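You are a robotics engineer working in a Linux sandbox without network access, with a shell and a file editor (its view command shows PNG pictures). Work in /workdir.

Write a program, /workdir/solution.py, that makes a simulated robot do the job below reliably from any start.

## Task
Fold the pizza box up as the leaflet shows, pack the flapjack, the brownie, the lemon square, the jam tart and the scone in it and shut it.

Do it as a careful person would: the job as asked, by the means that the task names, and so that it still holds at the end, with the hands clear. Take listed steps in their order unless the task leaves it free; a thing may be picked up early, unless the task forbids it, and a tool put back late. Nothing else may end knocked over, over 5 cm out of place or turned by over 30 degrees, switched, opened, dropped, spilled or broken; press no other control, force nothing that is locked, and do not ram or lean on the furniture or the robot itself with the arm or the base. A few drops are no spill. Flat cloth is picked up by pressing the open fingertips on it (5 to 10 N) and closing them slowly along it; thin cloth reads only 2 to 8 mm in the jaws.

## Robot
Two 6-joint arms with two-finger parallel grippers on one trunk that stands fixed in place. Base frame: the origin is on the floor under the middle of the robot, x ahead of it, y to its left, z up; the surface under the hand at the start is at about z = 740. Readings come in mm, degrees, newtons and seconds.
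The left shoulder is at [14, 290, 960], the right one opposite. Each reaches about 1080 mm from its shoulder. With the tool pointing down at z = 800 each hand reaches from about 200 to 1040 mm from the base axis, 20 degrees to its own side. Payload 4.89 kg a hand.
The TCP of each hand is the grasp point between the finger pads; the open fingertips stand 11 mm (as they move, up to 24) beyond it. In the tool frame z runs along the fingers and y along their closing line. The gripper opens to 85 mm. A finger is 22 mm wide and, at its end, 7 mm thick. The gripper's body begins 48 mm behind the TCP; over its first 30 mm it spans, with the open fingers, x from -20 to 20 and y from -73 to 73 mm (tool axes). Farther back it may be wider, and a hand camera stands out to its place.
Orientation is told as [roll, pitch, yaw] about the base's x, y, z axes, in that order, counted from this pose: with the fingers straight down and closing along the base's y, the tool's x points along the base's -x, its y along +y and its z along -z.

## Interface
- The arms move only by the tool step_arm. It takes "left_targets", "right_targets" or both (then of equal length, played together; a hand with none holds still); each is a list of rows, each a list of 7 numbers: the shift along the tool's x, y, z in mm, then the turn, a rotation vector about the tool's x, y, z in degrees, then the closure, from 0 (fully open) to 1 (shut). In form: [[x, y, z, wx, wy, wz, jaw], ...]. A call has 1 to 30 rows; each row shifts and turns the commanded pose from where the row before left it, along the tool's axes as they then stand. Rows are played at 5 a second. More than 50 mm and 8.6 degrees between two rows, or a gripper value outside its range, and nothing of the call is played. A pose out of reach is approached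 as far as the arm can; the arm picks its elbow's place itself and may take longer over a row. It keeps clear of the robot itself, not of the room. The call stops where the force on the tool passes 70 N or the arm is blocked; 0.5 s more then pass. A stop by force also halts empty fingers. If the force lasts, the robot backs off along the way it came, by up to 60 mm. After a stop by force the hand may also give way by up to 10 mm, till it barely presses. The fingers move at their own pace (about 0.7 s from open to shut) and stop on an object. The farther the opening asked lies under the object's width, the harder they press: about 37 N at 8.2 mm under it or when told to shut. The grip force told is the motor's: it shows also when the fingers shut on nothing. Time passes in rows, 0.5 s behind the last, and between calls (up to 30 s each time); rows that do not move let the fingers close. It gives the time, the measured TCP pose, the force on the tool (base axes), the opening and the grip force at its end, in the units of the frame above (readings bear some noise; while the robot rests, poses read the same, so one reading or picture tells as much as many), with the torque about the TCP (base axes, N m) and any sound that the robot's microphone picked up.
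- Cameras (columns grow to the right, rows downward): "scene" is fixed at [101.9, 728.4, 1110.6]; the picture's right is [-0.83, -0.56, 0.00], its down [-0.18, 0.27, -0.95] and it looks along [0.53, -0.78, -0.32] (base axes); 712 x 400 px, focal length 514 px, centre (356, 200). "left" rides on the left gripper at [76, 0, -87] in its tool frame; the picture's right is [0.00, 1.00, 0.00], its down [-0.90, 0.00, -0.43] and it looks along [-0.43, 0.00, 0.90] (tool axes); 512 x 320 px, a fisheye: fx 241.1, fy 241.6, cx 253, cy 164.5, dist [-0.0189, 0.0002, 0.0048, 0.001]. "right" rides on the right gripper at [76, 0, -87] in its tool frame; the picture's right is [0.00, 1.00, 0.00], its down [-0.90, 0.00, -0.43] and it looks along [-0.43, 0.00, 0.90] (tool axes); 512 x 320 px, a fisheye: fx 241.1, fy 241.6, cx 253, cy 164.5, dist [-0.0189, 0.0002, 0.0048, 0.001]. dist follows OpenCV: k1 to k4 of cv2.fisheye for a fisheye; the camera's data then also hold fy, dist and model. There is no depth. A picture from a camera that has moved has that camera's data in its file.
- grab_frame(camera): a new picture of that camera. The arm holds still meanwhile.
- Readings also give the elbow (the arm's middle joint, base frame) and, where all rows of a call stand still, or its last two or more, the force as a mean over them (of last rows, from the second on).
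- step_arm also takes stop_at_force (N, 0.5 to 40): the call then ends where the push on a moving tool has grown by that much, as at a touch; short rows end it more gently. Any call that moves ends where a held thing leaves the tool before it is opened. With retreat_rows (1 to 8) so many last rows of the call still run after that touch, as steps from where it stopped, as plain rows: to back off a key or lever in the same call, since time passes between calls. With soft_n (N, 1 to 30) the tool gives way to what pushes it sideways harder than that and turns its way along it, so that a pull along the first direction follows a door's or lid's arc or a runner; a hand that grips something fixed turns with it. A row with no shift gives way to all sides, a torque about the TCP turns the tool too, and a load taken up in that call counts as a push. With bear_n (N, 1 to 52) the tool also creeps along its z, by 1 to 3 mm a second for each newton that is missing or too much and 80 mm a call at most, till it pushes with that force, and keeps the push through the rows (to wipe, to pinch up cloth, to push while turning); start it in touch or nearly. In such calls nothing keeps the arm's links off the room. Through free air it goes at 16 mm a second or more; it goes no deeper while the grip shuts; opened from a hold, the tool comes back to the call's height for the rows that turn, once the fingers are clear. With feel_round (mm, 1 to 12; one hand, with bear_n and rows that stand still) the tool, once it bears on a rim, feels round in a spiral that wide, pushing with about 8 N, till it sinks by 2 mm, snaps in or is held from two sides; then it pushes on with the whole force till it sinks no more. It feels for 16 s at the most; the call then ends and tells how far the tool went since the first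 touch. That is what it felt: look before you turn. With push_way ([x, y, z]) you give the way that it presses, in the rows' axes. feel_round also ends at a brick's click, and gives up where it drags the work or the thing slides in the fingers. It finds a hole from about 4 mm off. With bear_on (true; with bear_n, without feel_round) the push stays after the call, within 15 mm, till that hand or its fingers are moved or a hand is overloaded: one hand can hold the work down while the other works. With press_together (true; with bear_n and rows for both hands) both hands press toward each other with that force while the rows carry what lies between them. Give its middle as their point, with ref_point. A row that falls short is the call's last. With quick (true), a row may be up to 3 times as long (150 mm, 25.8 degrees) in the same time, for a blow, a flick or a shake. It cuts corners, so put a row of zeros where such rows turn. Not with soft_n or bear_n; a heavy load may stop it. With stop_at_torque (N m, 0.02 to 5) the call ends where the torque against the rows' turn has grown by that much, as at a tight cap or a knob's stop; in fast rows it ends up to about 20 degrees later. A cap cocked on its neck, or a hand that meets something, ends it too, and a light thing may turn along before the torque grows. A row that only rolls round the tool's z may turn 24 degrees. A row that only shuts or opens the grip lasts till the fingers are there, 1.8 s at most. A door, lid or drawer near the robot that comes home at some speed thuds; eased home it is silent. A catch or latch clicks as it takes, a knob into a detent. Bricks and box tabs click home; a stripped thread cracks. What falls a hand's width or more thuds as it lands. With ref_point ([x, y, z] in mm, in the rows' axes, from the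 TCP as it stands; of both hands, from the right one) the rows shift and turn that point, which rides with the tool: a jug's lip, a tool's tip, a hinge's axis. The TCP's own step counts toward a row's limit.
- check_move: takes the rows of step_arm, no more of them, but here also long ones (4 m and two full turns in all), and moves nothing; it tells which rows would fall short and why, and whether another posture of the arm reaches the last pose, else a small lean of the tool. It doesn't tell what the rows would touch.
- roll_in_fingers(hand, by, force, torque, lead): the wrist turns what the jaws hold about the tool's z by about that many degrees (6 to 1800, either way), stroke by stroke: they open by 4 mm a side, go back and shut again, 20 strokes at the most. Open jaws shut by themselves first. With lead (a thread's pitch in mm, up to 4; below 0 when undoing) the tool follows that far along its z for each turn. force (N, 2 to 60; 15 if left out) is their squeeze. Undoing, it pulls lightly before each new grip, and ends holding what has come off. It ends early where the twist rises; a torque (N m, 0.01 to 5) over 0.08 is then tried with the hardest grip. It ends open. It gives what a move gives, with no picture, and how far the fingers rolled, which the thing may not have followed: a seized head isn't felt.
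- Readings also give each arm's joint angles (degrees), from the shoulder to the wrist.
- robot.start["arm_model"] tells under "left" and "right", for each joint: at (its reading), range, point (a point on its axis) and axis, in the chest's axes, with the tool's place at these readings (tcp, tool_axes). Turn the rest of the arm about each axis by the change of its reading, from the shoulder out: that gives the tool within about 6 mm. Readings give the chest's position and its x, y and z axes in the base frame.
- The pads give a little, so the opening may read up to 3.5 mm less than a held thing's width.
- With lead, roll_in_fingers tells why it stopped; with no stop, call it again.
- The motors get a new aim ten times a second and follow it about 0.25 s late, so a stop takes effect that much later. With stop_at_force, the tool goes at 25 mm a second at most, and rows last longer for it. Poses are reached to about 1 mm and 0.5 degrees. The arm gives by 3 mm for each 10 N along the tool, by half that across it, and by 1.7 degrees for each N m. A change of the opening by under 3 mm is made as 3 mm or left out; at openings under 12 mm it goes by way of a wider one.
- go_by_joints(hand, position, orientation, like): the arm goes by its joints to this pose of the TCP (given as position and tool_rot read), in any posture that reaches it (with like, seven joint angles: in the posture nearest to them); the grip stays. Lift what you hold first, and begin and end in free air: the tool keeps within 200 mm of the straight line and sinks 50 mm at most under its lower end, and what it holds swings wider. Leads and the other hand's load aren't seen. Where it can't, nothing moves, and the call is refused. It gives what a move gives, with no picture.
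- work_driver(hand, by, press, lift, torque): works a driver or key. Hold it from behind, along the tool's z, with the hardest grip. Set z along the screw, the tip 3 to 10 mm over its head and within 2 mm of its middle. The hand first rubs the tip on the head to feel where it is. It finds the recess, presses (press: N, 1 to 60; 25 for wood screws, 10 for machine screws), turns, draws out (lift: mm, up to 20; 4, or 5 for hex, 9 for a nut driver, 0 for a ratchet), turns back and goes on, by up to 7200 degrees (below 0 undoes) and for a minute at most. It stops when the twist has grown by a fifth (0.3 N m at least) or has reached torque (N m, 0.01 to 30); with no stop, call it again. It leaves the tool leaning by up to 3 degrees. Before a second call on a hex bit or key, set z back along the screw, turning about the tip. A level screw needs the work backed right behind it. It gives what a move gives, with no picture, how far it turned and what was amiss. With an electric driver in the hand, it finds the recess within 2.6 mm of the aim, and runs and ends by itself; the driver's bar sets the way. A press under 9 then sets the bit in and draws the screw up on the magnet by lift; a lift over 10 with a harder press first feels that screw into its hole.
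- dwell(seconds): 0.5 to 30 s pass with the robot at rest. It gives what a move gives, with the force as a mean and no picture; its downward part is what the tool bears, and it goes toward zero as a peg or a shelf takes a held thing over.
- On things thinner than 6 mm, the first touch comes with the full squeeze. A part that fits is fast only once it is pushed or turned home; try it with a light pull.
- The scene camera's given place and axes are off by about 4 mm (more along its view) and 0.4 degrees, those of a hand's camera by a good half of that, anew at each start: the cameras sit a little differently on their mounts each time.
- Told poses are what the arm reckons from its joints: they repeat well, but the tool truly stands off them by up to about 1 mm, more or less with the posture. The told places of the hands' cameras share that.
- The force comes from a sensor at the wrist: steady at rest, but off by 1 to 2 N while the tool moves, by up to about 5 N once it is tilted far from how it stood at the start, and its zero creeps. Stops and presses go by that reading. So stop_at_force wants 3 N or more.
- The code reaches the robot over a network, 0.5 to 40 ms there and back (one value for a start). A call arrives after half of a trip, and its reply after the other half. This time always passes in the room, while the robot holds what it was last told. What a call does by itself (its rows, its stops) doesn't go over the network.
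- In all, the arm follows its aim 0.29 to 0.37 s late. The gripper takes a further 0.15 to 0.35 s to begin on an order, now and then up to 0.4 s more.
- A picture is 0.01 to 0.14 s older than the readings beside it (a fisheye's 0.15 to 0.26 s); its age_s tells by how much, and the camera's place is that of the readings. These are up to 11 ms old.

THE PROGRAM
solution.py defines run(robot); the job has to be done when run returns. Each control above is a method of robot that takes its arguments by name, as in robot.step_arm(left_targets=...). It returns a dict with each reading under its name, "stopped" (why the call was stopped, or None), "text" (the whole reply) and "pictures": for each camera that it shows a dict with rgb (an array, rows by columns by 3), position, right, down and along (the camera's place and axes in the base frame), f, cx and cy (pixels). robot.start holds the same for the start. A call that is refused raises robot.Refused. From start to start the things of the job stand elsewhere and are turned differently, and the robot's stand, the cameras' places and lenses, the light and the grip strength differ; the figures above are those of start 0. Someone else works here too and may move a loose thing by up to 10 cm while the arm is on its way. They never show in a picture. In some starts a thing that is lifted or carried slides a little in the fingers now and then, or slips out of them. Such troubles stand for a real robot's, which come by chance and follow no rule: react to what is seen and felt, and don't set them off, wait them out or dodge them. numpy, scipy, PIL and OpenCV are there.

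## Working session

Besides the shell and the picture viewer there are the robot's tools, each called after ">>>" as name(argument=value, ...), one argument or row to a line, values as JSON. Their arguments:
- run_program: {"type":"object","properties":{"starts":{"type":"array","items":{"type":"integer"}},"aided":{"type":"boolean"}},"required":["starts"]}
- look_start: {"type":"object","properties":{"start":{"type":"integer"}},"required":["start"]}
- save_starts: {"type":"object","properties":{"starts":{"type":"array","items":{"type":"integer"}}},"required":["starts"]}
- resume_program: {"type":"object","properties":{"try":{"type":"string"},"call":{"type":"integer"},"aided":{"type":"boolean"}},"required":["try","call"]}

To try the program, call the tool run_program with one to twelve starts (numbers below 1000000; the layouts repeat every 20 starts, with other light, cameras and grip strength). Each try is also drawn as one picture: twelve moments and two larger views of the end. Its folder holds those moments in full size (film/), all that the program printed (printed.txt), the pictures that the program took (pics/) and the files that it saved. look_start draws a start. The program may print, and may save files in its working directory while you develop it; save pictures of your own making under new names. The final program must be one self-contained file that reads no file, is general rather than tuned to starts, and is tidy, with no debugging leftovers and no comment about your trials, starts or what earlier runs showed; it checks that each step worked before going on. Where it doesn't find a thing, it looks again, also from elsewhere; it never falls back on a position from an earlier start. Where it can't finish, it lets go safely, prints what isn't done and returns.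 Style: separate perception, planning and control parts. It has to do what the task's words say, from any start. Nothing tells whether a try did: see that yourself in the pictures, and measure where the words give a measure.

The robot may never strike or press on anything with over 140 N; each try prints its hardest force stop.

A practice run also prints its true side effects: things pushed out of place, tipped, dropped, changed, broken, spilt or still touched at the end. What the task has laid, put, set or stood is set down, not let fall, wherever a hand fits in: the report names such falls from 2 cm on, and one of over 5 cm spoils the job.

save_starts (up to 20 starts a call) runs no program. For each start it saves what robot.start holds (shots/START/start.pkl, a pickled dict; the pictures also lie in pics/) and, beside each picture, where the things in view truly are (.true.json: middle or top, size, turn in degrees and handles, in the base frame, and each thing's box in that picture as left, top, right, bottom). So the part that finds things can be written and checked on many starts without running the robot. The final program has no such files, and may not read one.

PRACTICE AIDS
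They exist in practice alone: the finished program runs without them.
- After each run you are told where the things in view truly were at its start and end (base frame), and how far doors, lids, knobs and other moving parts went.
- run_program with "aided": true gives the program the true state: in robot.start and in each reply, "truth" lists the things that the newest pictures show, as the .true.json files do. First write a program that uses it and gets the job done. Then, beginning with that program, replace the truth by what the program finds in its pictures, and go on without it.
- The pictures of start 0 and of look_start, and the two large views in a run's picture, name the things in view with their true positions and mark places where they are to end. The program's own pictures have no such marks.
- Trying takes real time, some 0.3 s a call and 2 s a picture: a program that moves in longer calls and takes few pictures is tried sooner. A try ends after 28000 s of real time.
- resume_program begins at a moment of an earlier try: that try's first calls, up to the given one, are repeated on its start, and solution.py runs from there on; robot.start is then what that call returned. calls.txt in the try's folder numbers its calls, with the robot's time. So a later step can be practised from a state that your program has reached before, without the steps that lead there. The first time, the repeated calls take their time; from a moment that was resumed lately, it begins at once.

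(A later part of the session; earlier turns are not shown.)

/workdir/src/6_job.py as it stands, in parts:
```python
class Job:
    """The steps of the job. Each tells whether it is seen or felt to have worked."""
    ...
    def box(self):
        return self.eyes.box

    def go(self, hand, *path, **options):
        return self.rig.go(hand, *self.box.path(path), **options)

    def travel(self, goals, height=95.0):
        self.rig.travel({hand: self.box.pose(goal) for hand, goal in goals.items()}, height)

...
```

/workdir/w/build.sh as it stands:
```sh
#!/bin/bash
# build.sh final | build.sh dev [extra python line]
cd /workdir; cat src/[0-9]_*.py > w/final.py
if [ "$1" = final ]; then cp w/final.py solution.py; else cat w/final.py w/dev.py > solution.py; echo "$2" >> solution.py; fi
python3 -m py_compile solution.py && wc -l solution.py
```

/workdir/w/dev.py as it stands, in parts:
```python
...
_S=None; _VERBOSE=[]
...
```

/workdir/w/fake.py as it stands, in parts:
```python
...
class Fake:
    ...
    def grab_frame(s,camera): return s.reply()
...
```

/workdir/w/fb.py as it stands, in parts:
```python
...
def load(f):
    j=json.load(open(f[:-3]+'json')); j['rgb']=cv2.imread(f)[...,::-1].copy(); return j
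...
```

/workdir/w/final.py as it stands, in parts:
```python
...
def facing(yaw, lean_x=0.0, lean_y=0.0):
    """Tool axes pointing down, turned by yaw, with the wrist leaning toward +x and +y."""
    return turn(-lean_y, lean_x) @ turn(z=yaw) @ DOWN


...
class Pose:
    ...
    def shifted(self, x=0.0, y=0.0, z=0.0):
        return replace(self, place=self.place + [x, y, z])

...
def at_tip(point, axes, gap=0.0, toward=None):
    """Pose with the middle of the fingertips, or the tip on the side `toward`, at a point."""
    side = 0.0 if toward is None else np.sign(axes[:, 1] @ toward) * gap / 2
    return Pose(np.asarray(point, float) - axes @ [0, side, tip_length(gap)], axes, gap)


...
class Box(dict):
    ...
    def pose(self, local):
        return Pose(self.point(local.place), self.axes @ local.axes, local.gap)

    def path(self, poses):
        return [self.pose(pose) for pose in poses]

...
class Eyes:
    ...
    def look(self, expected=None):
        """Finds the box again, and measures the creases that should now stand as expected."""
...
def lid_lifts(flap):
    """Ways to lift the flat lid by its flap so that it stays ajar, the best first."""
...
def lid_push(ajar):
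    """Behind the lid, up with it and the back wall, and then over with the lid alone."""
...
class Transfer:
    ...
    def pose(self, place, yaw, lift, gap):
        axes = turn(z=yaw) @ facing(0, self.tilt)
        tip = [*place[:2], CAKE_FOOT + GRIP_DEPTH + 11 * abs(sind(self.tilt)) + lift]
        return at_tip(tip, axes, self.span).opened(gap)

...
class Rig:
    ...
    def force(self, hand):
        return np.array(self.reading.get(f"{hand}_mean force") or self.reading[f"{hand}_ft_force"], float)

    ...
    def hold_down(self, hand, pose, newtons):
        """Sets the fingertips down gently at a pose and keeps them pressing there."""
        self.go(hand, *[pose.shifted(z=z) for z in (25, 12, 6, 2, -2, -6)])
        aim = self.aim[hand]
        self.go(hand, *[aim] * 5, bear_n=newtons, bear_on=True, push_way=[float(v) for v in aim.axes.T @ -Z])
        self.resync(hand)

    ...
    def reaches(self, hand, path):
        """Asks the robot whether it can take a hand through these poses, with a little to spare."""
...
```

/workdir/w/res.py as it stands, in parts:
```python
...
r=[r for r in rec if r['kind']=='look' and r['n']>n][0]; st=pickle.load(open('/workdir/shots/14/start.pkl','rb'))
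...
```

>>> run_program(
  starts=[105,102,121,106,107,137],
  aided=true,
)

```text
start 105: the program ran to its end; ended at 574 s after 408 calls; force stops 0; side effects: none; picture: runs/071_start105/film.png
truly, at the start (base frame, mm): pizza box middle [495.0, 300.0, 741.0], turned -180.0 degrees; flapjack middle [472.0, -313.0, 753.0], turned 134.0 degrees; pizza box inside top [495.0, 298.0, 743.0], turned -180.0 degrees; brownie middle [458.0, -244.0, 754.0], turned 140.0 degrees; lemon square middle [528.0, -235.0, 754.0], turned 146.0 degrees; jam tart middle [514.0, -166.0, 753.0], turned 152.0 degrees; scone middle [584.0, -157.0, 754.0], turned 158.0 degrees; box leaflet middle [807.0, 194.0, 873.0], turned -97.0 degrees; pizza box left side middle [606.0, 300.0, 741.0], turned to 0.0 degrees (shut 90.0, open 0.0); pizza box left back ear middle [605.0, 185.0, 741.0], turned to 0.0 degrees (shut 90.0, open 0.0); pizza box back wall middle [495.0, 184.0, 741.0], turned to -0.0 degrees (shut 90.0, open 0.0); pizza box left front ear middle [605.0, 417.0, 741.0], turned to -0.0 degrees (shut 90.0, open 0.0); cake tray middle [507.0, -220.0, 746.0], turned -36.0 degrees; pizza box left lid wing middle [596.0, 70.0, 741.0], turned to 0.0 degrees (shut 90.0, open 0.0); pizza box front wall middle [495.0, 416.0, 741.0], turned to -0.0 degrees (shut 90.0, open 0.0); pizza box lid middle [495.0, 74.0, 741.0], turned to 0.0 degrees (shut 90.0, open 0.0)
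truly, at the end (base frame, mm): pizza box middle [509.0, 310.0, 741.0], turned -176.0 degrees; flapjack middle [472.0, -313.0, 753.0], turned 134.0 degrees; pizza box inside top [509.0, 308.0, 743.0], turned -176.0 degrees; brownie middle [458.0, -244.0, 754.0], turned 140.0 degrees; lemon square middle [528.0, -235.0, 754.0], turned 146.0 degrees; jam tart middle [514.0, -166.0, 753.0], turned 152.0 degrees; scone middle [584.0, -157.0, 754.0], turned 158.0 degrees; pizza box wall top middle [503.0, 398.0, 790.0], turned to 89.2 degrees (shut 90.0, open 0.0); pizza box front wall middle [503.0, 401.0, 766.0], turned to 89.4 degrees (shut 90.0, open 0.0); pizza box left front ear middle [561.0, 402.0, 766.0], turned to 89.6 degrees (shut 90.0, open 0.0); pizza box inner wall middle [504.0, 394.0, 766.0], turned to 89.9 degrees (shut 90.0, open 0.0); pizza box right front ear middle [446.0, 394.0, 766.0], turned to 89.6 degrees (shut 90.0, open 0.0); cake tray middle [507.0, -220.0, 746.0], turned -36.0 degrees; pizza box lid flap middle [527.0, 28.0, 840.0], turned to 96.4 degrees (shut 90.0, open 0.0); pizza box left side middle [596.0, 315.0, 766.0], turned to 89.3 degrees (shut 90.0, open 0.0); pizza box right side middle [422.0, 304.0, 766.0], turned to 89.3 degrees (shut 90.0, open 0.0)
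truly, parts that move: pizza box left side turns from 90 (shut) to 0 (open) degrees: 0 at the start, 0 to 143.5 on the way, 89.3 at the end; pizza box left back ear turns from 90 (shut) to 0 (open) degrees: 0 at the start, -20.8 to 162.6 on the way, 96 at the end; pizza box back wall turns from 90 (shut) to 0 (open) degrees: -0 at the start, -1.6 to 1.6 on the way, 1.5 at the end; pizza box left front ear turns from 90 (shut) to 0 (open) degrees: -0 at the start, -20.8 to 157.4 on the way, 89.6 at the end; pizza box left lid wing turns from 90 (shut) to 0 (open) degrees: 0 at the start, 0 to 92.6 on the way, 46.1 at the end; pizza box front wall turns from 90 (shut) to 0 (open) degrees: -0 at the start, -0 to 90.6 on the way, 89.4 at the end; pizza box lid turns from 90 (shut) to 0 (open) degrees: 0 at the start, -0.7 to 45.3 on the way, 25.7 at the end; pizza box wall top turns from 90 (shut) to 0 (open) degrees: -0 at the start, -0.7 to 90.8 on the way, 89.2 at the end
== find the blank [0,== fold the far side up [19,  L 46  FS 84/85 
== fold the near side up [46,  L 73  NS 84/86 
== turn the far front ear in [73,  L 93  FS 78/79 FFE 84/84 
== turn the near front ear in [93,  L 105  NS 79/79 NFE 78/84 
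== crease the inner wall [105,  L 124  IW 87/86 
== lift the front wall [124,  L 135  FW 20/22 IW 85/84 
== roll the front wall over and latch it [135,   NOTE 142 row 11 (left hand): left; 
   NOTE 158 heard: click, click
   press 48N True
== turn the far back ear in [161,  L 182  FS 85/89 FBE 95/96 
== turn the near back ear in [182,  L 195  NS 87/89 NBE 90/96 
== crease the near wing [195,  L 221  NWg 42/45 
  L 228  NWg 46/48 
== crease the far wing [228,  L 254  FWg 47/46 
== make room for a finger before the flap [254,   NOTE 269 row 11 (right hand): the force on the tool changed by as much as was asked; the commanded pose now lies on th
== crease the flap [298,  L 317  F 100/102 
== raise the back wall and the lid [317, short  L 345  BW 10/-0 L 7/19 
  L 355  BW 2/2 L 23/23 FWg 45/46 NWg 50/48 
Could not raise the back wall and the lid at this go.
  L 372  BW 3/2 L 24/24 FWg 45/46 NWg 50/48 
Could not raise the back wall and the lid at this go.
  L 389  BW 2/2 L 25/26 FWg 45/46 NWg 50/48 
Could not raise the back wall and the lid at this go.
  L 406  BW 2/2 L 25/26 FWg 45/46 NWg 50/48 
Could not raise the back wall and the lid at this go.
Not done: raise the back wall and the lid; push the box to where both hands can work on it; pack the flapjack; pack the brownie; pack the lemon square; pack the jam tart; pack the scone; see that all cakes lie in the box; tuck the wings in; press the lid shut
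END 408 574s X=509 Y=310 Y=4 FW=89 WT=89 IW=90 BW=2 L=26 F=96 FS=89 FFE=90 FBE=96 FWg=46 NS=89 NFE=90 NBE=96 NWg=48
  cakes [ -80. -619.   13.] [ -90. -549.   14.] [ -19. -545.   14.] [ -28. -475.   13.] [  42. -471.   14.]
  pose err mean [-0.5  0.3  0. ] sd [0.5 0.5 0.4]

start 102: the program ran to its end; ended at 714 s after 547 calls; force stops 0; side effects: none; picture: runs/071_start102/film.png
truly, at the start (base frame, mm): pizza box middle [495.0, 300.0, 741.0], turned -180.0 degrees; flapjack middle [538.0, -203.0, 753.0], turned -120.0 degrees; pizza box inside top [495.0, 298.0, 743.0], turned -180.0 degrees; brownie middle [475.0, -235.0, 754.0], turned -114.0 degrees; lemon square middle [448.0, -169.0, 754.0], turned -108.0 degrees; jam tart middle [385.0, -201.0, 753.0], turned -102.0 degrees; scone middle [358.0, -136.0, 754.0], turned -96.0 degrees; pizza box left side middle [606.0, 300.0, 741.0], turned to 0.0 degrees (shut 90.0, open 0.0); box leaflet middle [804.0, 209.0, 873.0], turned -98.0 degrees; pizza box left front ear middle [605.0, 417.0, 741.0], turned to -0.0 degrees (shut 90.0, open 0.0); pizza box left back ear middle [605.0, 185.0, 741.0], turned to 0.0 degrees (shut 90.0, open 0.0); pizza box front wall middle [495.0, 416.0, 741.0], turned to -0.0 degrees (shut 90.0, open 0.0); pizza box wall top middle [495.0, 443.0, 741.0], turned to -0.0 degrees (shut 90.0, open 0.0); pizza box back wall middle [495.0, 184.0, 741.0], turned to -0.0 degrees (shut 90.0, open 0.0); pizza box inner wall middle [495.0, 470.0, 741.0], turned to 0.0 degrees (shut 90.0, open 0.0); pizza box left lid wing middle [596.0, 70.0, 741.0], turned to 0.0 degrees (shut 90.0, open 0.0)
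truly, at the end (base frame, mm): pizza box inside top [504.0, 201.0, 743.0], turned -179.0 degrees; pizza box wall top middle [502.0, 291.0, 790.0], turned to 89.5 degrees (shut 90.0, open 0.0); pizza box front wall middle [502.0, 294.0, 766.0], turned to 89.4 degrees (shut 90.0, open 0.0); pizza box inner wall middle [502.0, 287.0, 766.0], turned to 89.6 degrees (shut 90.0, open 0.0); pizza box lid flap middle [502.0, 281.0, 767.0], turned to 98.6 degrees (shut 90.0, open 0.0); pizza box lid middle [504.0, 198.0, 788.0], turned to 90.4 degrees (shut 90.0, open 0.0); pizza box back wall middle [505.0, 111.0, 766.0], turned to 90.7 degrees (shut 90.0, open 0.0); pizza box left lid wing middle [586.0, 203.0, 769.0], turned to 87.7 degrees (shut 90.0, open 0.0); pizza box left side middle [590.0, 204.0, 766.0], turned to 89.3 degrees (shut 90.0, open 0.0); pizza box right lid wing middle [421.0, 199.0, 769.0], turned to 87.7 degrees (shut 90.0, open 0.0); pizza box right side middle [417.0, 201.0, 766.0], turned to 89.4 degrees (shut 90.0, open 0.0); cake tray middle [439.0, -194.0, 746.0], turned 70.0 degrees; box leaflet middle [804.0, 209.0, 873.0], turned -98.0 degrees
truly, parts that move: pizza box left side turns from 90 (shut) to 0 (open) degrees: 0 at the start, 0 to 145.8 on the way, 89.3 at the end; pizza box left front ear turns from 90 (shut) to 0 (open) degrees: -0 at the start, -27.1 to 152.7 on the way, 89.6 at the end; pizza box left back ear turns from 90 (shut) to 0 (open) degrees: 0 at the start, -27.1 to 157 on the way, 92.2 at the end; pizza box front wall turns from 90 (shut) to 0 (open) degrees: -0 at the start, -0 to 90.6 on the way, 89.4 at the end; pizza box wall top turns from 90 (shut) to 0 (open) degrees: -0 at the start, -0.6 to 91.3 on the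 way, 89.5 at the end; pizza box back wall turns from 90 (shut) to 0 (open) degrees: -0 at the start, -0.3 to 90.8 on the way, 90.7 at the end; pizza box inner wall turns from 90 (shut) to 0 (open) degrees: 0 at the start, 0 to 154.8 on the way, 89.6 at the end; pizza box left lid wing turns from 90 (shut) to 0 (open) degrees: 0 at the start, 0 to 104.8 on the way, 87.7 at the end
== find the blank [0,== fold the far side up [19,  L 46  FS 86/87 
== fold the near side up [46,  L 73  NS 84/86 
== turn the far front ear in [73,  L 93  FS 79/80 FFE 29/81 
Could not turn the far front ear in at this go.
  L 105  FS 77/78 FFE 30/85 
Could not turn the far front ear in at this go.
  L 117  FS 77/78 FFE 90/88 
== turn the near front ear in [117,  L 129 e[-5.3  1.3 -1.4] NS 79/78 NFE 88/85 
== crease the inner wall [129,  L 134 e[-4.9  1.4 -1.4] 
  L 141 e[-4.8  0.1 -1.6] 
  L 148  IW 88/86 
== lift the front wall [148,  L 159  FW 19/21 IW 88/86 
== roll the front wall over and latch it [159,   NOTE 166 row 9 (left hand): left; 
   NOTE 178 heard: click, click
   press 35N True
== turn the far back ear in [181,  L 202  FS 85/89 FBE 89/93 
== turn the near back ear in [202,  L 215  NS 88/89 NBE 90/100 
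== crease the near wing [215,  L 241  NBE 90/100 NWg 42/44 
  L 248  NBE 90/100 NWg 45/47 
== crease the far wing [248,  L 274  FWg 49/49 NS 81/89 NBE 90/100 
== make room for a finger before the flap [274,== crease the flap [290,  L 309  F 101/102 NBE 90/100 
== raise the back wall and the lid [309, short  L 325  BW 13/-0 L 2/5 NBE 90/100 
  L 335  BW 39/46 L 35/28 FWg 37/38 NBE 90/100 NWg 42/38 
== push the box to where both hands can work on it [335,== pack the flapjack [347, 0.69    NOTE 365 row 1 (right hand): left; 
== pack the brownie [376, 0.76    NOTE 394 row 8 (right hand): left; 
== pack the lemon square [398, 0.59    NOTE 428 row 2 (right hand): left; 
== pack the jam tart [438, 0.72 == pack the scone [459, 0.65    NOTE 471 row 3 (right hand): left; 
  C 473 scone r14 None
Could not pack the scone at this go: what was held has slipped out.
  C 475 scone r14 None
 0.64    NOTE 495 row 1 (right hand): left; 
== see that all cakes lie in the box [506,== tuck the wings in [514,  L 518  BW 36/40 L 27/25 FWg 37/38 NBE 90/99 NWg 43/38 
  L 524  BW 38/40 L 26/25 FWg 39/38 NBE 90/99 NWg 41/38 
  L 531  BW 68/38 L 55/49 NBE 90/99 
  L 539  BW 90/91 L 71/72 NBE 84/99 
== press the lid shut [539,  L 547  BW 89/91 L 87/90 FBE 83/92 FWg 88/88 NBE 84/99 NWg 79/88 
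The box is folded, packed and shut.
END 547 714s X=504 Y=203 Y=1 FW=89 WT=90 IW=90 BW=91 L=90 F=99 FS=89 FFE=90 FBE=92 FWg=88 NS=89 NFE=90 NBE=99 NWg=88
  cakes [-3. -3. 12.] [45. 31. 13.] [-48.  31.  13.] [ 47. -33.  12.] [-49. -32.  13.]
  pose err mean [-3.3  1.6  0. ] sd [0.7 0.9 0.5]

start 121: the program ran to its end; ended at 633 s after 479 calls; force stops 0; side effects: none; picture: runs/071_start121/film.png
truly, at the start (base frame, mm): pizza box middle [445.0, 350.0, 741.0], turned 180.0 degrees; flapjack middle [421.0, -116.0, 753.0], turned 45.0 degrees; pizza box inside top [445.0, 348.0, 743.0], turned 180.0 degrees; brownie middle [491.0, -101.0, 754.0], turned 51.0 degrees; lemon square middle [500.0, -171.0, 754.0], turned 57.0 degrees; jam tart middle [569.0, -156.0, 753.0], turned 63.0 degrees; scone middle [579.0, -226.0, 754.0], turned 69.0 degrees; box leaflet middle [733.0, 233.0, 873.0], turned -92.0 degrees; pizza box left side middle [556.0, 350.0, 741.0], turned to 0.0 degrees (shut 90.0, open 0.0); pizza box left back ear middle [555.0, 234.0, 741.0], turned to 0.0 degrees (shut 90.0, open 0.0); pizza box left front ear middle [556.0, 467.0, 741.0], turned to -0.0 degrees (shut 90.0, open 0.0); pizza box back wall middle [445.0, 234.0, 741.0], turned to -0.0 degrees (shut 90.0, open 0.0); pizza box left lid wing middle [546.0, 120.0, 741.0], turned to 0.0 degrees (shut 90.0, open 0.0); pizza box front wall middle [445.0, 465.0, 741.0], turned to -0.0 degrees (shut 90.0, open 0.0); cake tray middle [515.0, -150.0, 746.0], turned -125.0 degrees; pizza box wall top middle [445.0, 493.0, 741.0], turned to -0.0 degrees (shut 90.0, open 0.0)
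truly, at the end (base frame, mm): pizza box inside top [454.0, 251.0, 743.0], turned 180.0 degrees; pizza box wall top middle [454.0, 342.0, 790.0], turned to 78.0 degrees (shut 90.0, open 0.0); pizza box front wall middle [454.0, 345.0, 766.0], turned to 89.5 degrees (shut 90.0, open 0.0); pizza box inner wall middle [454.0, 338.0, 767.0], turned to 101.0 degrees (shut 90.0, open 0.0); pizza box lid flap middle [454.0, 332.0, 766.0], turned to 96.2 degrees (shut 90.0, open 0.0); pizza box lid middle [454.0, 249.0, 787.0], turned to 90.7 degrees (shut 90.0, open 0.0); pizza box back wall middle [454.0, 162.0, 766.0], turned to 90.7 degrees (shut 90.0, open 0.0); pizza box left lid wing middle [537.0, 252.0, 769.0], turned to 87.7 degrees (shut 90.0, open 0.0); pizza box left side middle [541.0, 253.0, 766.0], turned to 89.4 degrees (shut 90.0, open 0.0); pizza box right lid wing middle [371.0, 252.0, 769.0], turned to 87.7 degrees (shut 90.0, open 0.0); pizza box right side middle [367.0, 253.0, 766.0], turned to 89.4 degrees (shut 90.0, open 0.0); cake tray middle [515.0, -150.0, 746.0], turned -125.0 degrees; box leaflet middle [733.0, 233.0, 873.0], turned -92.0 degrees
truly, parts that move: pizza box left side turns from 90 (shut) to 0 (open) degrees: 0 at the start, 0 to 145.6 on the way, 89.4 at the end; pizza box left back ear turns from 90 (shut) to 0 (open) degrees: 0 at the start, -26.4 to 160.4 on the way, 94.2 at the end; pizza box left front ear turns from 90 (shut) to 0 (open) degrees: -0 at the start, -26.4 to 157.1 on the way, 89.6 at the end; pizza box back wall turns from 90 (shut) to 0 (open) degrees: -0 at the start, -0.1 to 90.7 on the way, 90.7 at the end; pizza box left lid wing turns from 90 (shut) to 0 (open) degrees: 0 at the start, 0 to 103.5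 on the way, 87.7 at the end; pizza box front wall turns from 90 (shut) to 0 (open) degrees: -0 at the start, -0 to 90.6 on the way, 89.5 at the end; pizza box wall top turns from 90 (shut) to 0 (open) degrees: -0 at the start, -0.5 to 80.1 on the way, 78 at the end; pizza box lid turns from 90 (shut) to 0 (open) degrees: 0 at the start, -0.5 to 90.7 on the way, 90.7 at the end
== find the blank [0,== fold the far side up [19,  L 46  FS 86/87 
== fold the near side up [46,  L 73  NS 82/85 
== turn the far front ear in [73,  L 93  FS 80/81 FFE 84/84 
== turn the near front ear in [93,  L 105  NS 76/77 NFE 88/85 
== crease the inner wall [105,  L 124  IW 87/86 
== lift the front wall [124,  L 135  FW 21/22 IW 84/84 
== roll the front wall over and latch it [135,   NOTE 142 row 9 (left hand): left; 
   NOTE 154 heard: click, click
   press 32N True
== turn the far back ear in [157,  L 178  FS 86/89 FBE 92/95 
== turn the near back ear in [178,  L 191  NS 88/89 NBE 90/97 
== crease the near wing [191,  L 217  NBE 90/97 NWg 43/45 
== crease the far wing [217,  L 243  FWg 49/46 NBE 90/97 
== make room for a finger before the flap [243,== crease the flap [259,  L 278  F 100/102 
== raise the back wall and the lid [278, short  L 294  BW 7/-0 L 10/14 NBE 90/97 
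  L 304  BW 41/-0 L 30/27 FWg 38/39 NBE 90/97 NWg 43/39 
== push the box to where both hands can work on it [304,== pack the flapjack [316,  C 320 jam t r240 [-9.8 -2.4] 0.57
 0.70 == pack the brownie [344, 0.76 == pack the lemon square [365, 0.68 == pack the jam tart [386, 0.71 == pack the scone [407,  C 411 scone r20 None
ALARM 0.12   C 421 scone r20 None
 0.61  0.62 == see that all cakes lie in the box [438,== tuck the wings in [446,  L 450  BW 35/39 L 29/24 FWg 37/39 NWg 43/39 
  L 456  BW 37/39 L 25/24 FWg 39/39 NWg 42/39 
  L 463  BW 66/39 L 56/48 
  L 471  BW 89/91 L 71/70 NBE 83/96 
== press the lid shut [471,  L 479  BW 89/91 L 88/91 FBE 84/94 FWg 88/88 NBE 83/96 NWg 88/88 
The box is folded, packed and shut.
END 479 633s X=454 Y=253 Y=0 FW=90 WT=78 IW=101 BW=91 L=91 F=96 FS=89 FFE=90 FBE=94 FWg=88 NS=89 NFE=90 NBE=96 NWg=88
  cakes [ 0. -2. 12.] [45. 31. 13.] [-47.  31.  13.] [ 47. -34.  12.] [-49. -34.  13.]
  pose err mean [-0.8  0.3 -0. ] sd [0.4 0.8 0.4]

start 106: the program ran to its end; ended at 1046 s after 832 calls; force stops 0; side effects: bake scone was dropped, not set down; scone was let fall 25 cm into its place; picture: runs/071_start106/film.png
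truly, at the start (base frame, mm): pizza box middle [495.0, 300.0, 741.0], turned -180.0 degrees; flapjack middle [578.0, -310.0, 753.0], turned -178.0 degrees; pizza box inside top [495.0, 298.0, 743.0], turned -180.0 degrees; brownie middle [517.0, -274.0, 754.0], turned -172.0 degrees; lemon square middle [558.0, -216.0, 754.0], turned -166.0 degrees; jam tart middle [497.0, -180.0, 753.0], turned -160.0 degrees; scone middle [537.0, -122.0, 754.0], turned -154.0 degrees; cake tray middle [532.0, -222.0, 746.0], turned 12.0 degrees; pizza box left back ear middle [605.0, 185.0, 741.0], turned to 0.0 degrees (shut 90.0, open 0.0); pizza box back wall middle [495.0, 184.0, 741.0], turned to -0.0 degrees (shut 90.0, open 0.0); box leaflet middle [805.0, 187.0, 873.0], turned -95.0 degrees; pizza box left lid wing middle [596.0, 70.0, 741.0], turned to 0.0 degrees (shut 90.0, open 0.0); pizza box left side middle [606.0, 300.0, 741.0], turned to 0.0 degrees (shut 90.0, open 0.0); pizza box lid middle [495.0, 74.0, 741.0], turned to 0.0 degrees (shut 90.0, open 0.0); pizza box right back ear middle [384.0, 185.0, 741.0], turned to 0.0 degrees (shut 90.0, open 0.0); pizza box right lid wing middle [394.0, 70.0, 741.0], turned to 0.0 degrees (shut 90.0, open 0.0)
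truly, at the end (base frame, mm): pizza box middle [555.0, 358.0, 741.0], turned 162.0 degrees; flapjack middle [580.0, 361.0, 752.0], turned 159.0 degrees; pizza box inside top [554.0, 356.0, 743.0], turned 162.0 degrees; brownie middle [628.0, 377.0, 753.0], turned 162.0 degrees; lemon square middle [560.0, 410.0, 753.0], turned 156.0 degrees; jam tart middle [607.0, 319.0, 752.0], turned 174.0 degrees; scone middle [493.0, 315.0, 753.0], turned -161.0 degrees; pizza box left side middle [637.0, 331.0, 766.0], turned to 88.9 degrees (shut 90.0, open 0.0); pizza box left lid wing middle [597.0, 177.0, 858.0], turned to 37.3 degrees (shut 90.0, open 0.0); pizza box left back ear middle [585.0, 257.0, 766.0], turned to 94.0 degrees (shut 90.0, open 0.0); pizza box lid middle [503.0, 199.0, 850.0], turned to 24.6 degrees (shut 90.0, open 0.0); pizza box wall top middle [582.0, 442.0, 790.0], turned to 83.1 degrees (shut 90.0, open 0.0); pizza box lid flap middle [496.0, 181.0, 933.0], turned to 98.0 degrees (shut 90.0, open 0.0); pizza box back wall middle [520.0, 253.0, 757.0], turned to 39.2 degrees (shut 90.0, open 0.0); pizza box inner wall middle [581.0, 438.0, 767.0], turned to 96.0 degrees (shut 90.0, open 0.0); pizza box front wall middle [583.0, 445.0, 766.0], turned to 89.4 degrees (shut 90.0, open 0.0)
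truly, parts that move: pizza box left back ear turns from 90 (shut) to 0 (open) degrees: 0 at the start, -26.2 to 160.1 on the way, 94 at the end; pizza box back wall turns from 90 (shut) to 0 (open) degrees: -0 at the start, -0.3 to 44.3 on the way, 39.2 at the end; pizza box left lid wing turns from 90 (shut) to 0 (open) degrees: 0 at the start, 0 to 96.6 on the way, 37.3 at the end; pizza box left side turns from 90 (shut) to 0 (open) degrees: 0 at the start, 0 to 145.5 on the way, 88.9 at the end; pizza box lid turns from 90 (shut) to 0 (open) degrees: 0 at the start, 0 to 53.7 on the way, 24.6 at the end; pizza box right back ear turns from 90 (shut) to 0 (open) degrees: 0 at the start, -22 to 166.5 on the way, 96.2 at the end; pizza box right lid wing turns from 90 (shut) to 0 (open) degrees: 0 at the start, 0 to 89.8 on the way, 37.1 at the end; pizza box front wall turns from 90 (shut) to 0 (open) degrees: -0 at the start, -0 to 90.6 on the way, 89.4 at the end
 press 34N True
== turn the far back ear in [156,  L 177  FS 86/89 FBE 94/95 
== turn the near back ear in [177,  L 190  NS 88/89 NBE 90/99 
== crease the near wing [190,  L 216  NBE 90/99 NWg 41/44 
  L 223  NBE 90/99 NWg 44/47 
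== crease the far wing [223,  L 249  FWg 47/48 NBE 90/99 
== make room for a finger before the flap [249,== crease the flap [265,  L 284  F 102/102 NBE 90/99 
== raise the back wall and the lid [284, short  L 300  BW 6/-0 L 11/13 NBE 90/99 
  L 310  BW 40/-0 L 32/27 FWg 36/37 NBE 90/99 NWg 43/37 
== push the box to where both hands can work on it [310,== pack the flapjack [322, 0.70 == pack the brownie [350, 0.80 == pack the lemon square [371, 0.67    NOTE 382 row 1 (right hand): left; 
== pack the jam tart [393, 0.70 == pack the scone [414, 0.64    NOTE 427 heard: thud row 15 (right hand): left; 
  C 429 scone r14 None
Could not pack the scone at this go: what was held has slipped out.
  C 431 scone r14 None
  C 477 scone r240 [-0.7 12.2] 0.62
 0.65   L 498 e[12.  36.1  6.9] L 34/25 tilt
== see that all cakes lie in the box [502, 0.66   L 574 e[27.  46.8 11. ] NBE 90/99 NWg 44/37 tilt
  C 578 scone r25 None
Could not see that all cakes lie in the box at this go.
  C 586 brown r70 [ -7.9 -14.1] 0.56
  C 629 brown r240 [ -7.7 -14.4] 0.64
  C 675 brown r240 [ -8.1 -14.8] 0.63
 0.72    NOTE 688 row 9 (right hand): the force on the tool changed by as much as was asked; the commanded pose now lies on the
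Could not see that all cakes lie in the box at this go: the fingers met something beside the jam tart.
  C 699 brown r70 [ -8.3 -14.9] 0.56
  C 742 brown r240 [-9.7  0.8] 0.50
 0.71    NOTE 758 row 8 (right hand): the force on the tool changed by as much as was asked; the commanded pose now lies on the
Could not see that all cakes lie in the box at this go: the fingers met something beside the jam tart.
  C 769 brown r70 [ -8.  -16.1] 0.57
  C 812 brown r240 [-9.7 -0.4] 0.52
 0.71    NOTE 828 row 9 (right hand): the force on the tool changed by as much as was asked; the commanded pose now lies on the
Could not see that all cakes lie in the box at this go: the fingers met something beside the jam tart.
Not done: see that all cakes lie in the box; tuck the wings in; press the lid shut
END 832 1046s X=555 Y=358 Y=-18 FW=89 WT=83 IW=96 BW=39 L=25 F=98 FS=89 FFE=90 FBE=94 FWg=37 NS=90 NFE=90 NBE=96 NWg=37
  cakes [23. 11. 12.] [64. 41. 13.] [-11.  51.  13.] [ 62. -21.  12.] [-46. -60.  13.]
  pose err mean [-0.9  3.   0.3] sd [4.3 7.7 1.8]

start 107: the program ran to its end; ended at 626 s after 472 calls; force stops 0; side effects: none; picture: runs/071_start107/film.png
truly, at the start (base frame, mm): pizza box middle [495.0, 150.0, 741.0], turned -180.0 degrees; flapjack middle [605.0, -374.0, 753.0], turned -104.0 degrees; pizza box inside top [495.0, 148.0, 743.0], turned -180.0 degrees; brownie middle [553.0, -422.0, 754.0], turned -98.0 degrees; lemon square middle [509.0, -367.0, 754.0], turned -92.0 degrees; jam tart middle [457.0, -415.0, 753.0], turned -86.0 degrees; scone middle [413.0, -360.0, 754.0], turned -80.0 degrees; cake tray middle [507.0, -393.0, 746.0], turned 86.0 degrees; pizza box left back ear middle [605.0, 35.0, 741.0], turned to 0.0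 degrees (shut 90.0, open 0.0); pizza box back wall middle [495.0, 34.0, 741.0], turned to -0.0 degrees (shut 90.0, open 0.0); box leaflet middle [786.0, 36.0, 873.0], turned -92.0 degrees; pizza box left side middle [606.0, 150.0, 741.0], turned to 0.0 degrees (shut 90.0, open 0.0); pizza box left lid wing middle [596.0, -80.0, 741.0], turned to 0.0 degrees (shut 90.0, open 0.0); pizza box lid middle [495.0, -76.0, 741.0], turned to 0.0 degrees (shut 90.0, open 0.0); pizza box right back ear middle [385.0, 35.0, 741.0], turned to 0.0 degrees (shut 90.0, open 0.0); pizza box right side middle [384.0, 150.0, 741.0], turned to 0.0 degrees (shut 90.0, open 0.0)
truly, at the end (base frame, mm): pizza box inside top [501.0, 148.0, 743.0], turned 180.0 degrees; pizza box wall top middle [501.0, 238.0, 790.0], turned to 81.4 degrees (shut 90.0, open 0.0); pizza box front wall middle [501.0, 241.0, 766.0], turned to 89.5 degrees (shut 90.0, open 0.0); pizza box inner wall middle [501.0, 234.0, 767.0], turned to 97.7 degrees (shut 90.0, open 0.0); pizza box lid flap middle [501.0, 227.0, 769.0], turned to 101.8 degrees (shut 90.0, open 0.0); pizza box lid middle [501.0, 145.0, 789.0], turned to 89.6 degrees (shut 90.0, open 0.0); pizza box back wall middle [500.0, 58.0, 766.0], turned to 90.7 degrees (shut 90.0, open 0.0); pizza box left lid wing middle [583.0, 148.0, 770.0], turned to 87.7 degrees (shut 90.0, open 0.0); pizza box left side middle [588.0, 149.0, 766.0], turned to 89.2 degrees (shut 90.0, open 0.0); pizza box right lid wing middle [418.0, 148.0, 770.0], turned to 87.7 degrees (shut 90.0, open 0.0); pizza box right side middle [414.0, 150.0, 766.0], turned to 89.2 degrees (shut 90.0, open 0.0); box leaflet middle [786.0, 36.0, 873.0], turned -92.0 degrees; cake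 tray middle [507.0, -393.0, 746.0], turned 86.0 degrees
truly, parts that move: pizza box left back ear turns from 90 (shut) to 0 (open) degrees: 0 at the start, -24.8 to 159.9 on the way, 94.8 at the end; pizza box back wall turns from 90 (shut) to 0 (open) degrees: -0 at the start, -1.2 to 90.9 on the way, 90.7 at the end; pizza box left side turns from 90 (shut) to 0 (open) degrees: 0 at the start, 0 to 145 on the way, 89.2 at the end; pizza box left lid wing turns from 90 (shut) to 0 (open) degrees: 0 at the start, 0 to 105 on the way, 87.7 at the end; pizza box lid turns from 90 (shut) to 0 (open) degrees: 0 at the start, 0 to 89.6 on the way, 89.6 at the end; pizza box right back ear turns from 90 (shut) to 0 (open) degrees: 0 at the start, -25.3 to 165.6 on the way, 98.4 at the end; pizza box right side turns from 90 (shut) to 0 (open) degrees: 0 at the start, 0 to 145.2 on the way, 89.2 at the end; pizza box front wall turns from 90 (shut) to 0 (open) degrees: -0 at the start, -0 to 90.6 on the way, 89.5 at the end
== find the blank [0,== fold the far side up [19,  L 46  FS 84/86 
== fold the near side up [46,  L 73  NS 85/86 
== turn the far front ear in [73,  L 93  FS 80/80 FFE 86/86 
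== turn the near front ear in [93,  L 105  NS 79/79 NFE 85/86 
== crease the inner wall [105,  L 124  IW 87/86 
== lift the front wall [124,  L 135  FW 21/22 IW 87/85 
== roll the front wall over and latch it [135,   NOTE 155 heard: click, click
   press 46N True
== turn the far back ear in [158,  L 179  FS 86/89 FBE 94/95 
== turn the near back ear in [179,  L 192  NS 88/89 NBE 90/98 
== crease the near wing [192,  L 218  NBE 90/98 NWg 44/44 
== crease the far wing [218,  L 244  FWg 51/48 NBE 90/98 
== make room for a finger before the flap [244,== crease the flap [260,  L 279  F 101/102 NBE 90/98 
== raise the back wall and the lid [279,  L 294  BW 8/-0 L 8/8 NBE 90/98 
  L 303  BW 46/46 L 27/28 FWg 35/37 NBE 90/98 NWg 39/37 
== push the box to where both hands can work on it [303,== pack the flapjack [303,  C 314 flapj r20 None
ALARM 0.26  0.71 == pack the brownie [343, 0.79 == pack the lemon square [364, 0.62    NOTE 375 row 1 (right hand): left; 
   NOTE 385 row 9 (right hand): left; 
  C 389 lemon r25 [-3.9 -0.1] 0.79
== pack the jam tart [389, 0.71 == pack the scone [410, 0.65 == see that all cakes lie in the box [431,== tuck the wings in [439,  L 443  BW 45/45 L 26/28 FWg 33/37 NBE 90/98 NWg 39/37 
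  L 449  BW 44/45 L 28/28 FWg 37/37 NBE 90/98 NWg 38/37 
  L 456  BW 67/43 L 55/49 NBE 90/98 
  L 464  BW 88/91 L 71/69 NBE 82/98 
== press the lid shut [464,  L 472  BW 88/91 L 89/90 FWg 88/88 NBE 82/98 NWg 88/88 
The box is folded, packed and shut.
END 472 626s X=501 Y=149 Y=0 FW=90 WT=81 IW=98 BW=91 L=90 F=102 FS=89 FFE=90 FBE=95 FWg=88 NS=89 NFE=90 NBE=98 NWg=88
  cakes [-2. -1. 12.] [43. 31. 13.] [-49.  32.  13.] [ 47. -35.  12.] [-47. -34.  13.]
  pose err mean [-2.4  0.9  0.1] sd [0.7 0.6 0.3]

start 137: the program ran to its end; ended at 600 s after 458 calls; force stops 0; side effects: none; picture: runs/071_start137/film.png
truly, at the start (base frame, mm): pizza box middle [595.0, 250.0, 741.0], turned 180.0 degrees; flapjack middle [458.0, -187.0, 753.0], turned 12.0 degrees; pizza box inside top [595.0, 248.0, 743.0], turned 180.0 degrees; brownie middle [524.0, -213.0, 754.0], turned 18.0 degrees; lemon square middle [493.0, -277.0, 754.0], turned 24.0 degrees; jam tart middle [559.0, -302.0, 753.0], turned 30.0 degrees; scone middle [529.0, -366.0, 754.0], turned 36.0 degrees; pizza box right back ear middle [485.0, 134.0, 741.0], turned to 0.0 degrees (shut 90.0, open 0.0); pizza box back wall middle [595.0, 134.0, 741.0], turned to -0.0 degrees (shut 90.0, open 0.0); pizza box right side middle [484.0, 250.0, 741.0], turned to 0.0 degrees (shut 90.0, open 0.0); cake tray middle [517.0, -267.0, 746.0], turned -158.0 degrees; pizza box right lid wing middle [494.0, 20.0, 741.0], turned to 0.0 degrees (shut 90.0, open 0.0); pizza box lid middle [595.0, 23.0, 741.0], turned to 0.0 degrees (shut 90.0, open 0.0); pizza box left back ear middle [705.0, 134.0, 741.0], turned to 0.0 degrees (shut 90.0, open 0.0); pizza box left side middle [706.0, 250.0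, 741.0], turned to 0.0 degrees (shut 90.0, open 0.0); pizza box right front ear middle [484.0, 367.0, 741.0], turned to -0.0 degrees (shut 90.0, open 0.0)
truly, at the end (base frame, mm): pizza box inside top [609.0, 255.0, 743.0], turned -179.0 degrees; pizza box wall top middle [607.0, 345.0, 790.0], turned to 90.5 degrees (shut 90.0, open 0.0); pizza box front wall middle [607.0, 348.0, 766.0], turned to 89.4 degrees (shut 90.0, open 0.0); pizza box inner wall middle [607.0, 341.0, 766.0], turned to 88.6 degrees (shut 90.0, open 0.0); pizza box lid flap middle [607.0, 334.0, 767.0], turned to 101.8 degrees (shut 90.0, open 0.0); pizza box lid middle [609.0, 252.0, 788.0], turned to 90.3 degrees (shut 90.0, open 0.0); pizza box back wall middle [611.0, 165.0, 766.0], turned to 90.8 degrees (shut 90.0, open 0.0); pizza box left side middle [696.0, 258.0, 766.0], turned to 89.3 degrees (shut 90.0, open 0.0); pizza box right lid wing middle [526.0, 254.0, 769.0], turned to 87.7 degrees (shut 90.0, open 0.0); pizza box right side middle [522.0, 255.0, 766.0], turned to 89.4 degrees (shut 90.0, open 0.0); box leaflet middle [894.0, 137.0, 873.0], turned -95.0 degrees; cake tray middle [517.0, -267.0, 746.0], turned -158.0 degrees
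truly, parts that move: pizza box right back ear turns from 90 (shut) to 0 (open) degrees: 0 at the start, -21.2 to 164.4 on the way, 97.6 at the end; pizza box back wall turns from 90 (shut) to 0 (open) degrees: -0 at the start, -0.1 to 90.8 on the way, 90.8 at the end; pizza box right side turns from 90 (shut) to 0 (open) degrees: 0 at the start, 0 to 143.6 on the way, 89.4 at the end; pizza box right lid wing turns from 90 (shut) to 0 (open) degrees: 0 at the start, 0 to 97.7 on the way, 87.7 at the end; pizza box lid turns from 90 (shut) to 0 (open) degrees: 0 at the start, 0 to 90.3 on the way, 90.3 at the end; pizza box left back ear turns from 90 (shut) to 0 (open) degrees: 0 at the start, -23.6 to 162.8 on the way, 96.4 at the end; pizza box left side turns from 90 (shut) to 0 (open) degrees: 0 at the start, 0 to 144.5 on the way, 89.3 at the end; pizza box right front ear turns from 90 (shut) to 0 (open) degrees: -0 at the start, -21.2 to 156.6 on the way, 89.6 at the end
== find the blank [0,== fold the far side up [19,  L 46  FS 84/86 
== fold the near side up [46,  L 73  NS 84/86 
== turn the far front ear in [73,  L 93  FS 77/78 FFE 82/84 
== turn the near front ear in [93,  L 105  NS 79/78 NFE 76/83 
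== crease the inner wall [105,  L 124  IW 88/86 
== lift the front wall [124,  L 135  FW 22/22 IW 88/86 
== roll the front wall over and latch it [135,   NOTE 142 row 11 (left hand): left; 
   NOTE 154 heard: click, click
   press 33N True
== turn the far back ear in [157,  L 178  FS 85/89 FBE 95/96 
== turn the near back ear in [178,  L 191  NS 88/89 NBE 90/98 
== crease the near wing [191,  L 217  NBE 90/98 NWg 46/46 
== crease the far wing [217,  L 243  FWg 48/45 NBE 90/98 
== make room for a finger before the flap [243,== crease the flap [259,  L 278  F 100/102 NBE 90/98 
== raise the back wall and the lid [278, short  L 294  BW 7/-0 L 9/9 NBE 90/98 
  L 304  BW 42/46 L 29/28 FWg 37/37 NBE 90/98 NWg 41/37 
== push the box to where both hands can work on it [304,== pack the flapjack [304, 0.71 == pack the brownie [332, 0.76 == pack the lemon square [353, 0.62 == pack the jam tart [374, 0.71 == pack the scone [395, 0.62    NOTE 406 row 1 (right hand): left; 
== see that all cakes lie in the box [417,== tuck the wings in [425,  L 429  BW 42/44 L 28/28 FWg 36/37 NBE 90/98 NWg 41/37 
  L 435  BW 44/44 L 27/28 FWg 36/37 NBE 90/98 NWg 40/37 
  L 442  BW 70/45 L 50/49 NBE 90/98 
  L 450  BW 90/91 L 72/72 NBE 83/98 
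== press the lid shut [450,  L 458  BW 89/91 L 89/90 FWg 88/88 NBE 84/98 NWg 88/88 
The box is folded, packed and shut.
END 458 600s X=609 Y=257 Y=1 FW=89 WT=90 IW=89 BW=91 L=90 F=102 FS=89 FFE=90 FBE=96 FWg=88 NS=89 NFE=90 NBE=98 NWg=88
  cakes [-2. -1. 12.] [47. 31. 13.] [-49.  31.  13.] [ 48. -33.  12.] [-49. -34.  13.]
  pose err mean [-0.2  2.1  0.2] sd [0.5 0.7 0.2]
```

```bash
cd /workdir/w
python3 - <<'E'
import cv2,glob,numpy as np,json
d='/workdir/runs/071_start105/'
fs=sorted(glob.glob(d+'pics/*.png')); print([f.split('/')[-1][:-4] for f in fs[-30:]])
E
grep -n "" ../runs/071_start105/calls.txt | sed -n '318,358p' | cut -d: -f2 | tr '\n' ';'; python3 rv.py 071_start105 345 355
```

```text
['350_scene', '351_left', '352_right', '355_scene', '356_left', '357_right', '365_scene', '366_left', '367_right', '376_scene', '377_left', '378_right', '382_scene', '383_left', '384_right', '394_scene', '395_left', '396_right', '400_scene', '401_left', '402_right', '411_scene', '412_left', '413_right', '417_scene', '418_left', '419_right', '428_scene', '429_left', '430_right']
318 420.3 s step_arm;319 424.6 s step_arm;320 425.6 s dwell;321 425.6 s grab_frame;322 425.6 s grab_frame;323 425.6 s grab_frame;324 426.7 s step_arm;325 428.4 s step_arm;326 429.9 s step_arm;327 430.9 s dwell;328 430.9 s grab_frame;329 430.9 s grab_frame;330 430.9 s grab_frame;331 434.9 s step_arm;332 435.9 s dwell;333 435.9 s grab_frame;334 435.9 s grab_frame;335 436.0 s grab_frame;336 438.0 s step_arm;337 439.7 s step_arm;338 439.7 s check_move;339 439.7 s check_move;340 446.4 s step_arm;341 450.9 s step_arm;342 451.9 s dwell;343 451.9 s grab_frame;344 452.0 s grab_frame;345 452.0 s grab_frame;346 458.9 s step_arm;347 460.0 s step_arm;348 468.5 s dwell;349 472.3 s step_arm;350 473.2 s step_arm;351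 476.7 s step_arm;352 477.7 s dwell;353 477.7 s grab_frame;354 477.7 s grab_frame;355 477.7 s grab_frame;356 479.8 s step_arm;357 481.9 s step_arm;358 482.9 s dwell;345 {'back wall': np.float64(9.9), 'lid': np.float64(6.9)}
355 {'back wall': np.float64(1.6), 'lid': np.float64(23.0), 'far wing': np.float64(45.2), 'near wing': np.float64(49.8)}
```

View /workdir/w/t.png

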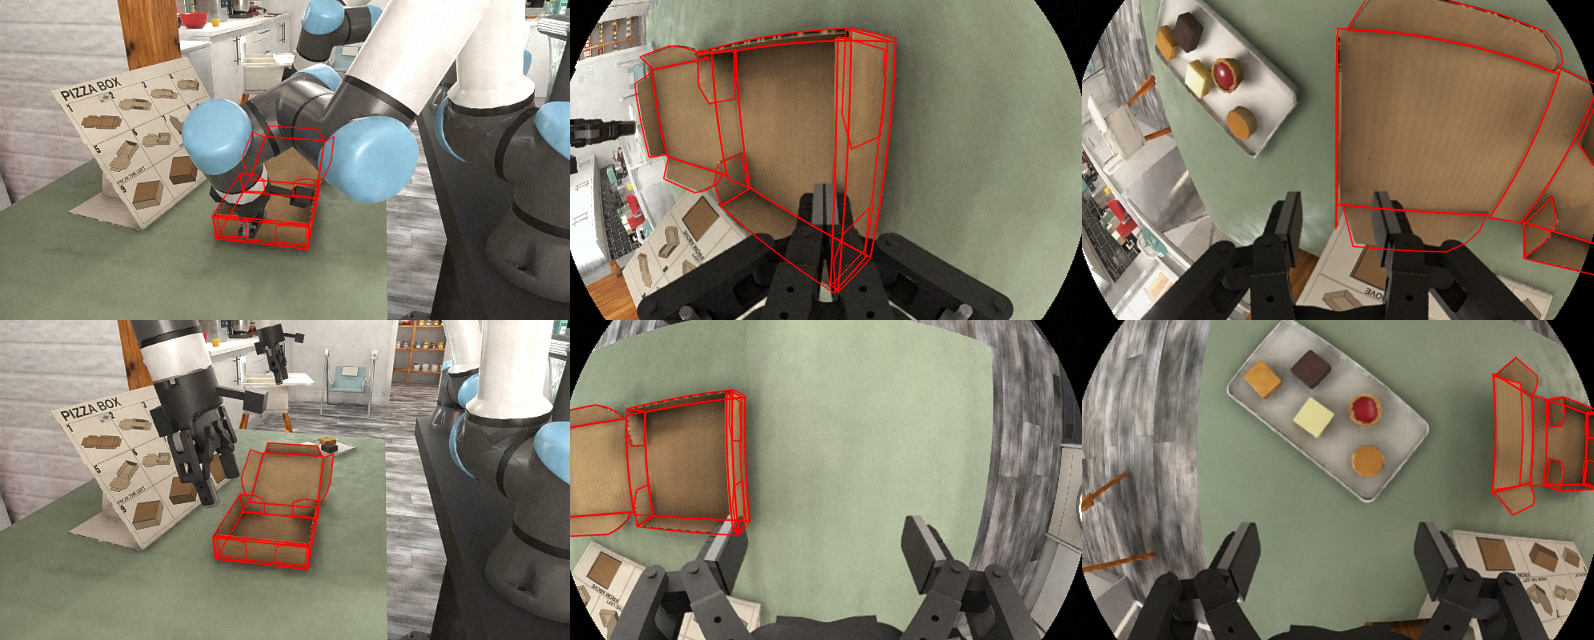

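```bash
cd /workdir/w; cat res.py; cat > x1.py <<'E'
def _tr(j,tag):
    fresh={}
    for c in ('scene','left','right'):
        o=_S.grab_frame(camera=c)
        for t in o.get('truth') or []: fresh[t['name'].replace('pizza box ','')]=t
    b=_S.T['pizza box']; g=lambda k:'%.0f'%fresh[k]['now'] if k in fresh else '?'
    lid=_S.T['lid']['centre']
    print(tag,'BW',g('back wall'),'L',g('lid'),'F',g('lid flap'),'box',np.array(b['centre']),'tilt',b.get('tilt'),'pizza box' in fresh,'lid',np.array(lid),'FL',j.rig.force('left').round(),'FR',j.rig.force('right').round(1))
def _raise(self):
    rig=self.rig
    self.travel({"left": at_tip([0, 81, 100], facing(0, 0, 40))})
    self.eyes.look()
    rig.hold_down("left", self.box.pose(at_tip([0, 81, 53], facing(0, 0, 40))), 30)
    for lift in lid_lifts(self.box["flap"]):
        if rig.reaches("right", self.box.path(lift[::3])): break
    _tr(self,'held')
    for a,b in ((0,6),(6,8),(8,10),(10,12),(12,14),(14,17),(17,34),(34,40),(40,99)):
        self.go("right", *lift[a:b]); _tr(self,'lift%d'%b)
    self.eyes.look({"back wall": 15, "lid": 1})
    push = lid_push(self.box["back wall"] + self.box["lid"])
    self.go("right", push[0].shifted(z=130), *push[:2])
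    for i in range(2,len(push),2):
        self.go("right", *push[i:i+2]); _tr(self,'push%d'%i)
    raise StopIteration
Job.raise_lid=_raise
E
python3 - <<'E'
import pickle
rec=pickle.load(open('/workdir/runs/071_start105/rec.pkl','rb'))
print([(r['n'],r['tag'][:9]) for r in rec if r['kind']=='look' and 300<r['n']<360])
E
```

```text
"""res.py RUN STEP [exp.py] : builds a dev solution that resumes at a step"""
import sys,pickle,glob,re,subprocess,numpy as np
d=glob.glob('/workdir/runs/%s*'%sys.argv[1])[0]; rec=pickle.load(open(d+'/rec.pkl','rb'))
m=[m for m in re.finditer(r'== (.*) \[(\d+),',open(d+'/printed.txt').read()) if sys.argv[2] in m[1]][0]; n=int(m[2])
r=[r for r in rec if r['kind']=='look' and r['n']>n][0]; st=pickle.load(open('/workdir/shots/14/start.pkl','rb'))
f=lambda o:{k:f(v) for k,v in o.items()} if isinstance(o,dict) else o.tolist() if hasattr(o,'tolist') else o
R=dict(blank=f(rec[0]['pre']['box']),tag=m[1],n=n,pre=f(r['pre']),cams=f(r['cams']),arm={h:{'point':st['arm_model'][h]['point'][:1]} for h in('left','right')},chest=st['chest position'])
subprocess.run(['/workdir/w/build.sh','dev','_RESUME=%r\n'%R+(open('/workdir/w/'+sys.argv[3]).read() if sys.argv[3:] else '')])
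print('resume',d.split('/')[-1],'call',n,m[1])
[(303, 'crease th'), (310, 'crease th'), (317, 'crease th'), (323, 'raise the'), (330, 'raise the'), (335, 'raise the'), (345, 'raise the'), (355, 'raise the')]
```

```bash
cd /workdir/w; sed -i 's/; n=int(m\[2\])$/; import os; n=int(os.environ.get("N",m[2]))/' res.py; N=330 python3 res.py 071_start105 "raise the back" x1.py
```

```text
1733 solution.py
resume 071_start105 call 330 raise the back wall and the lid
```

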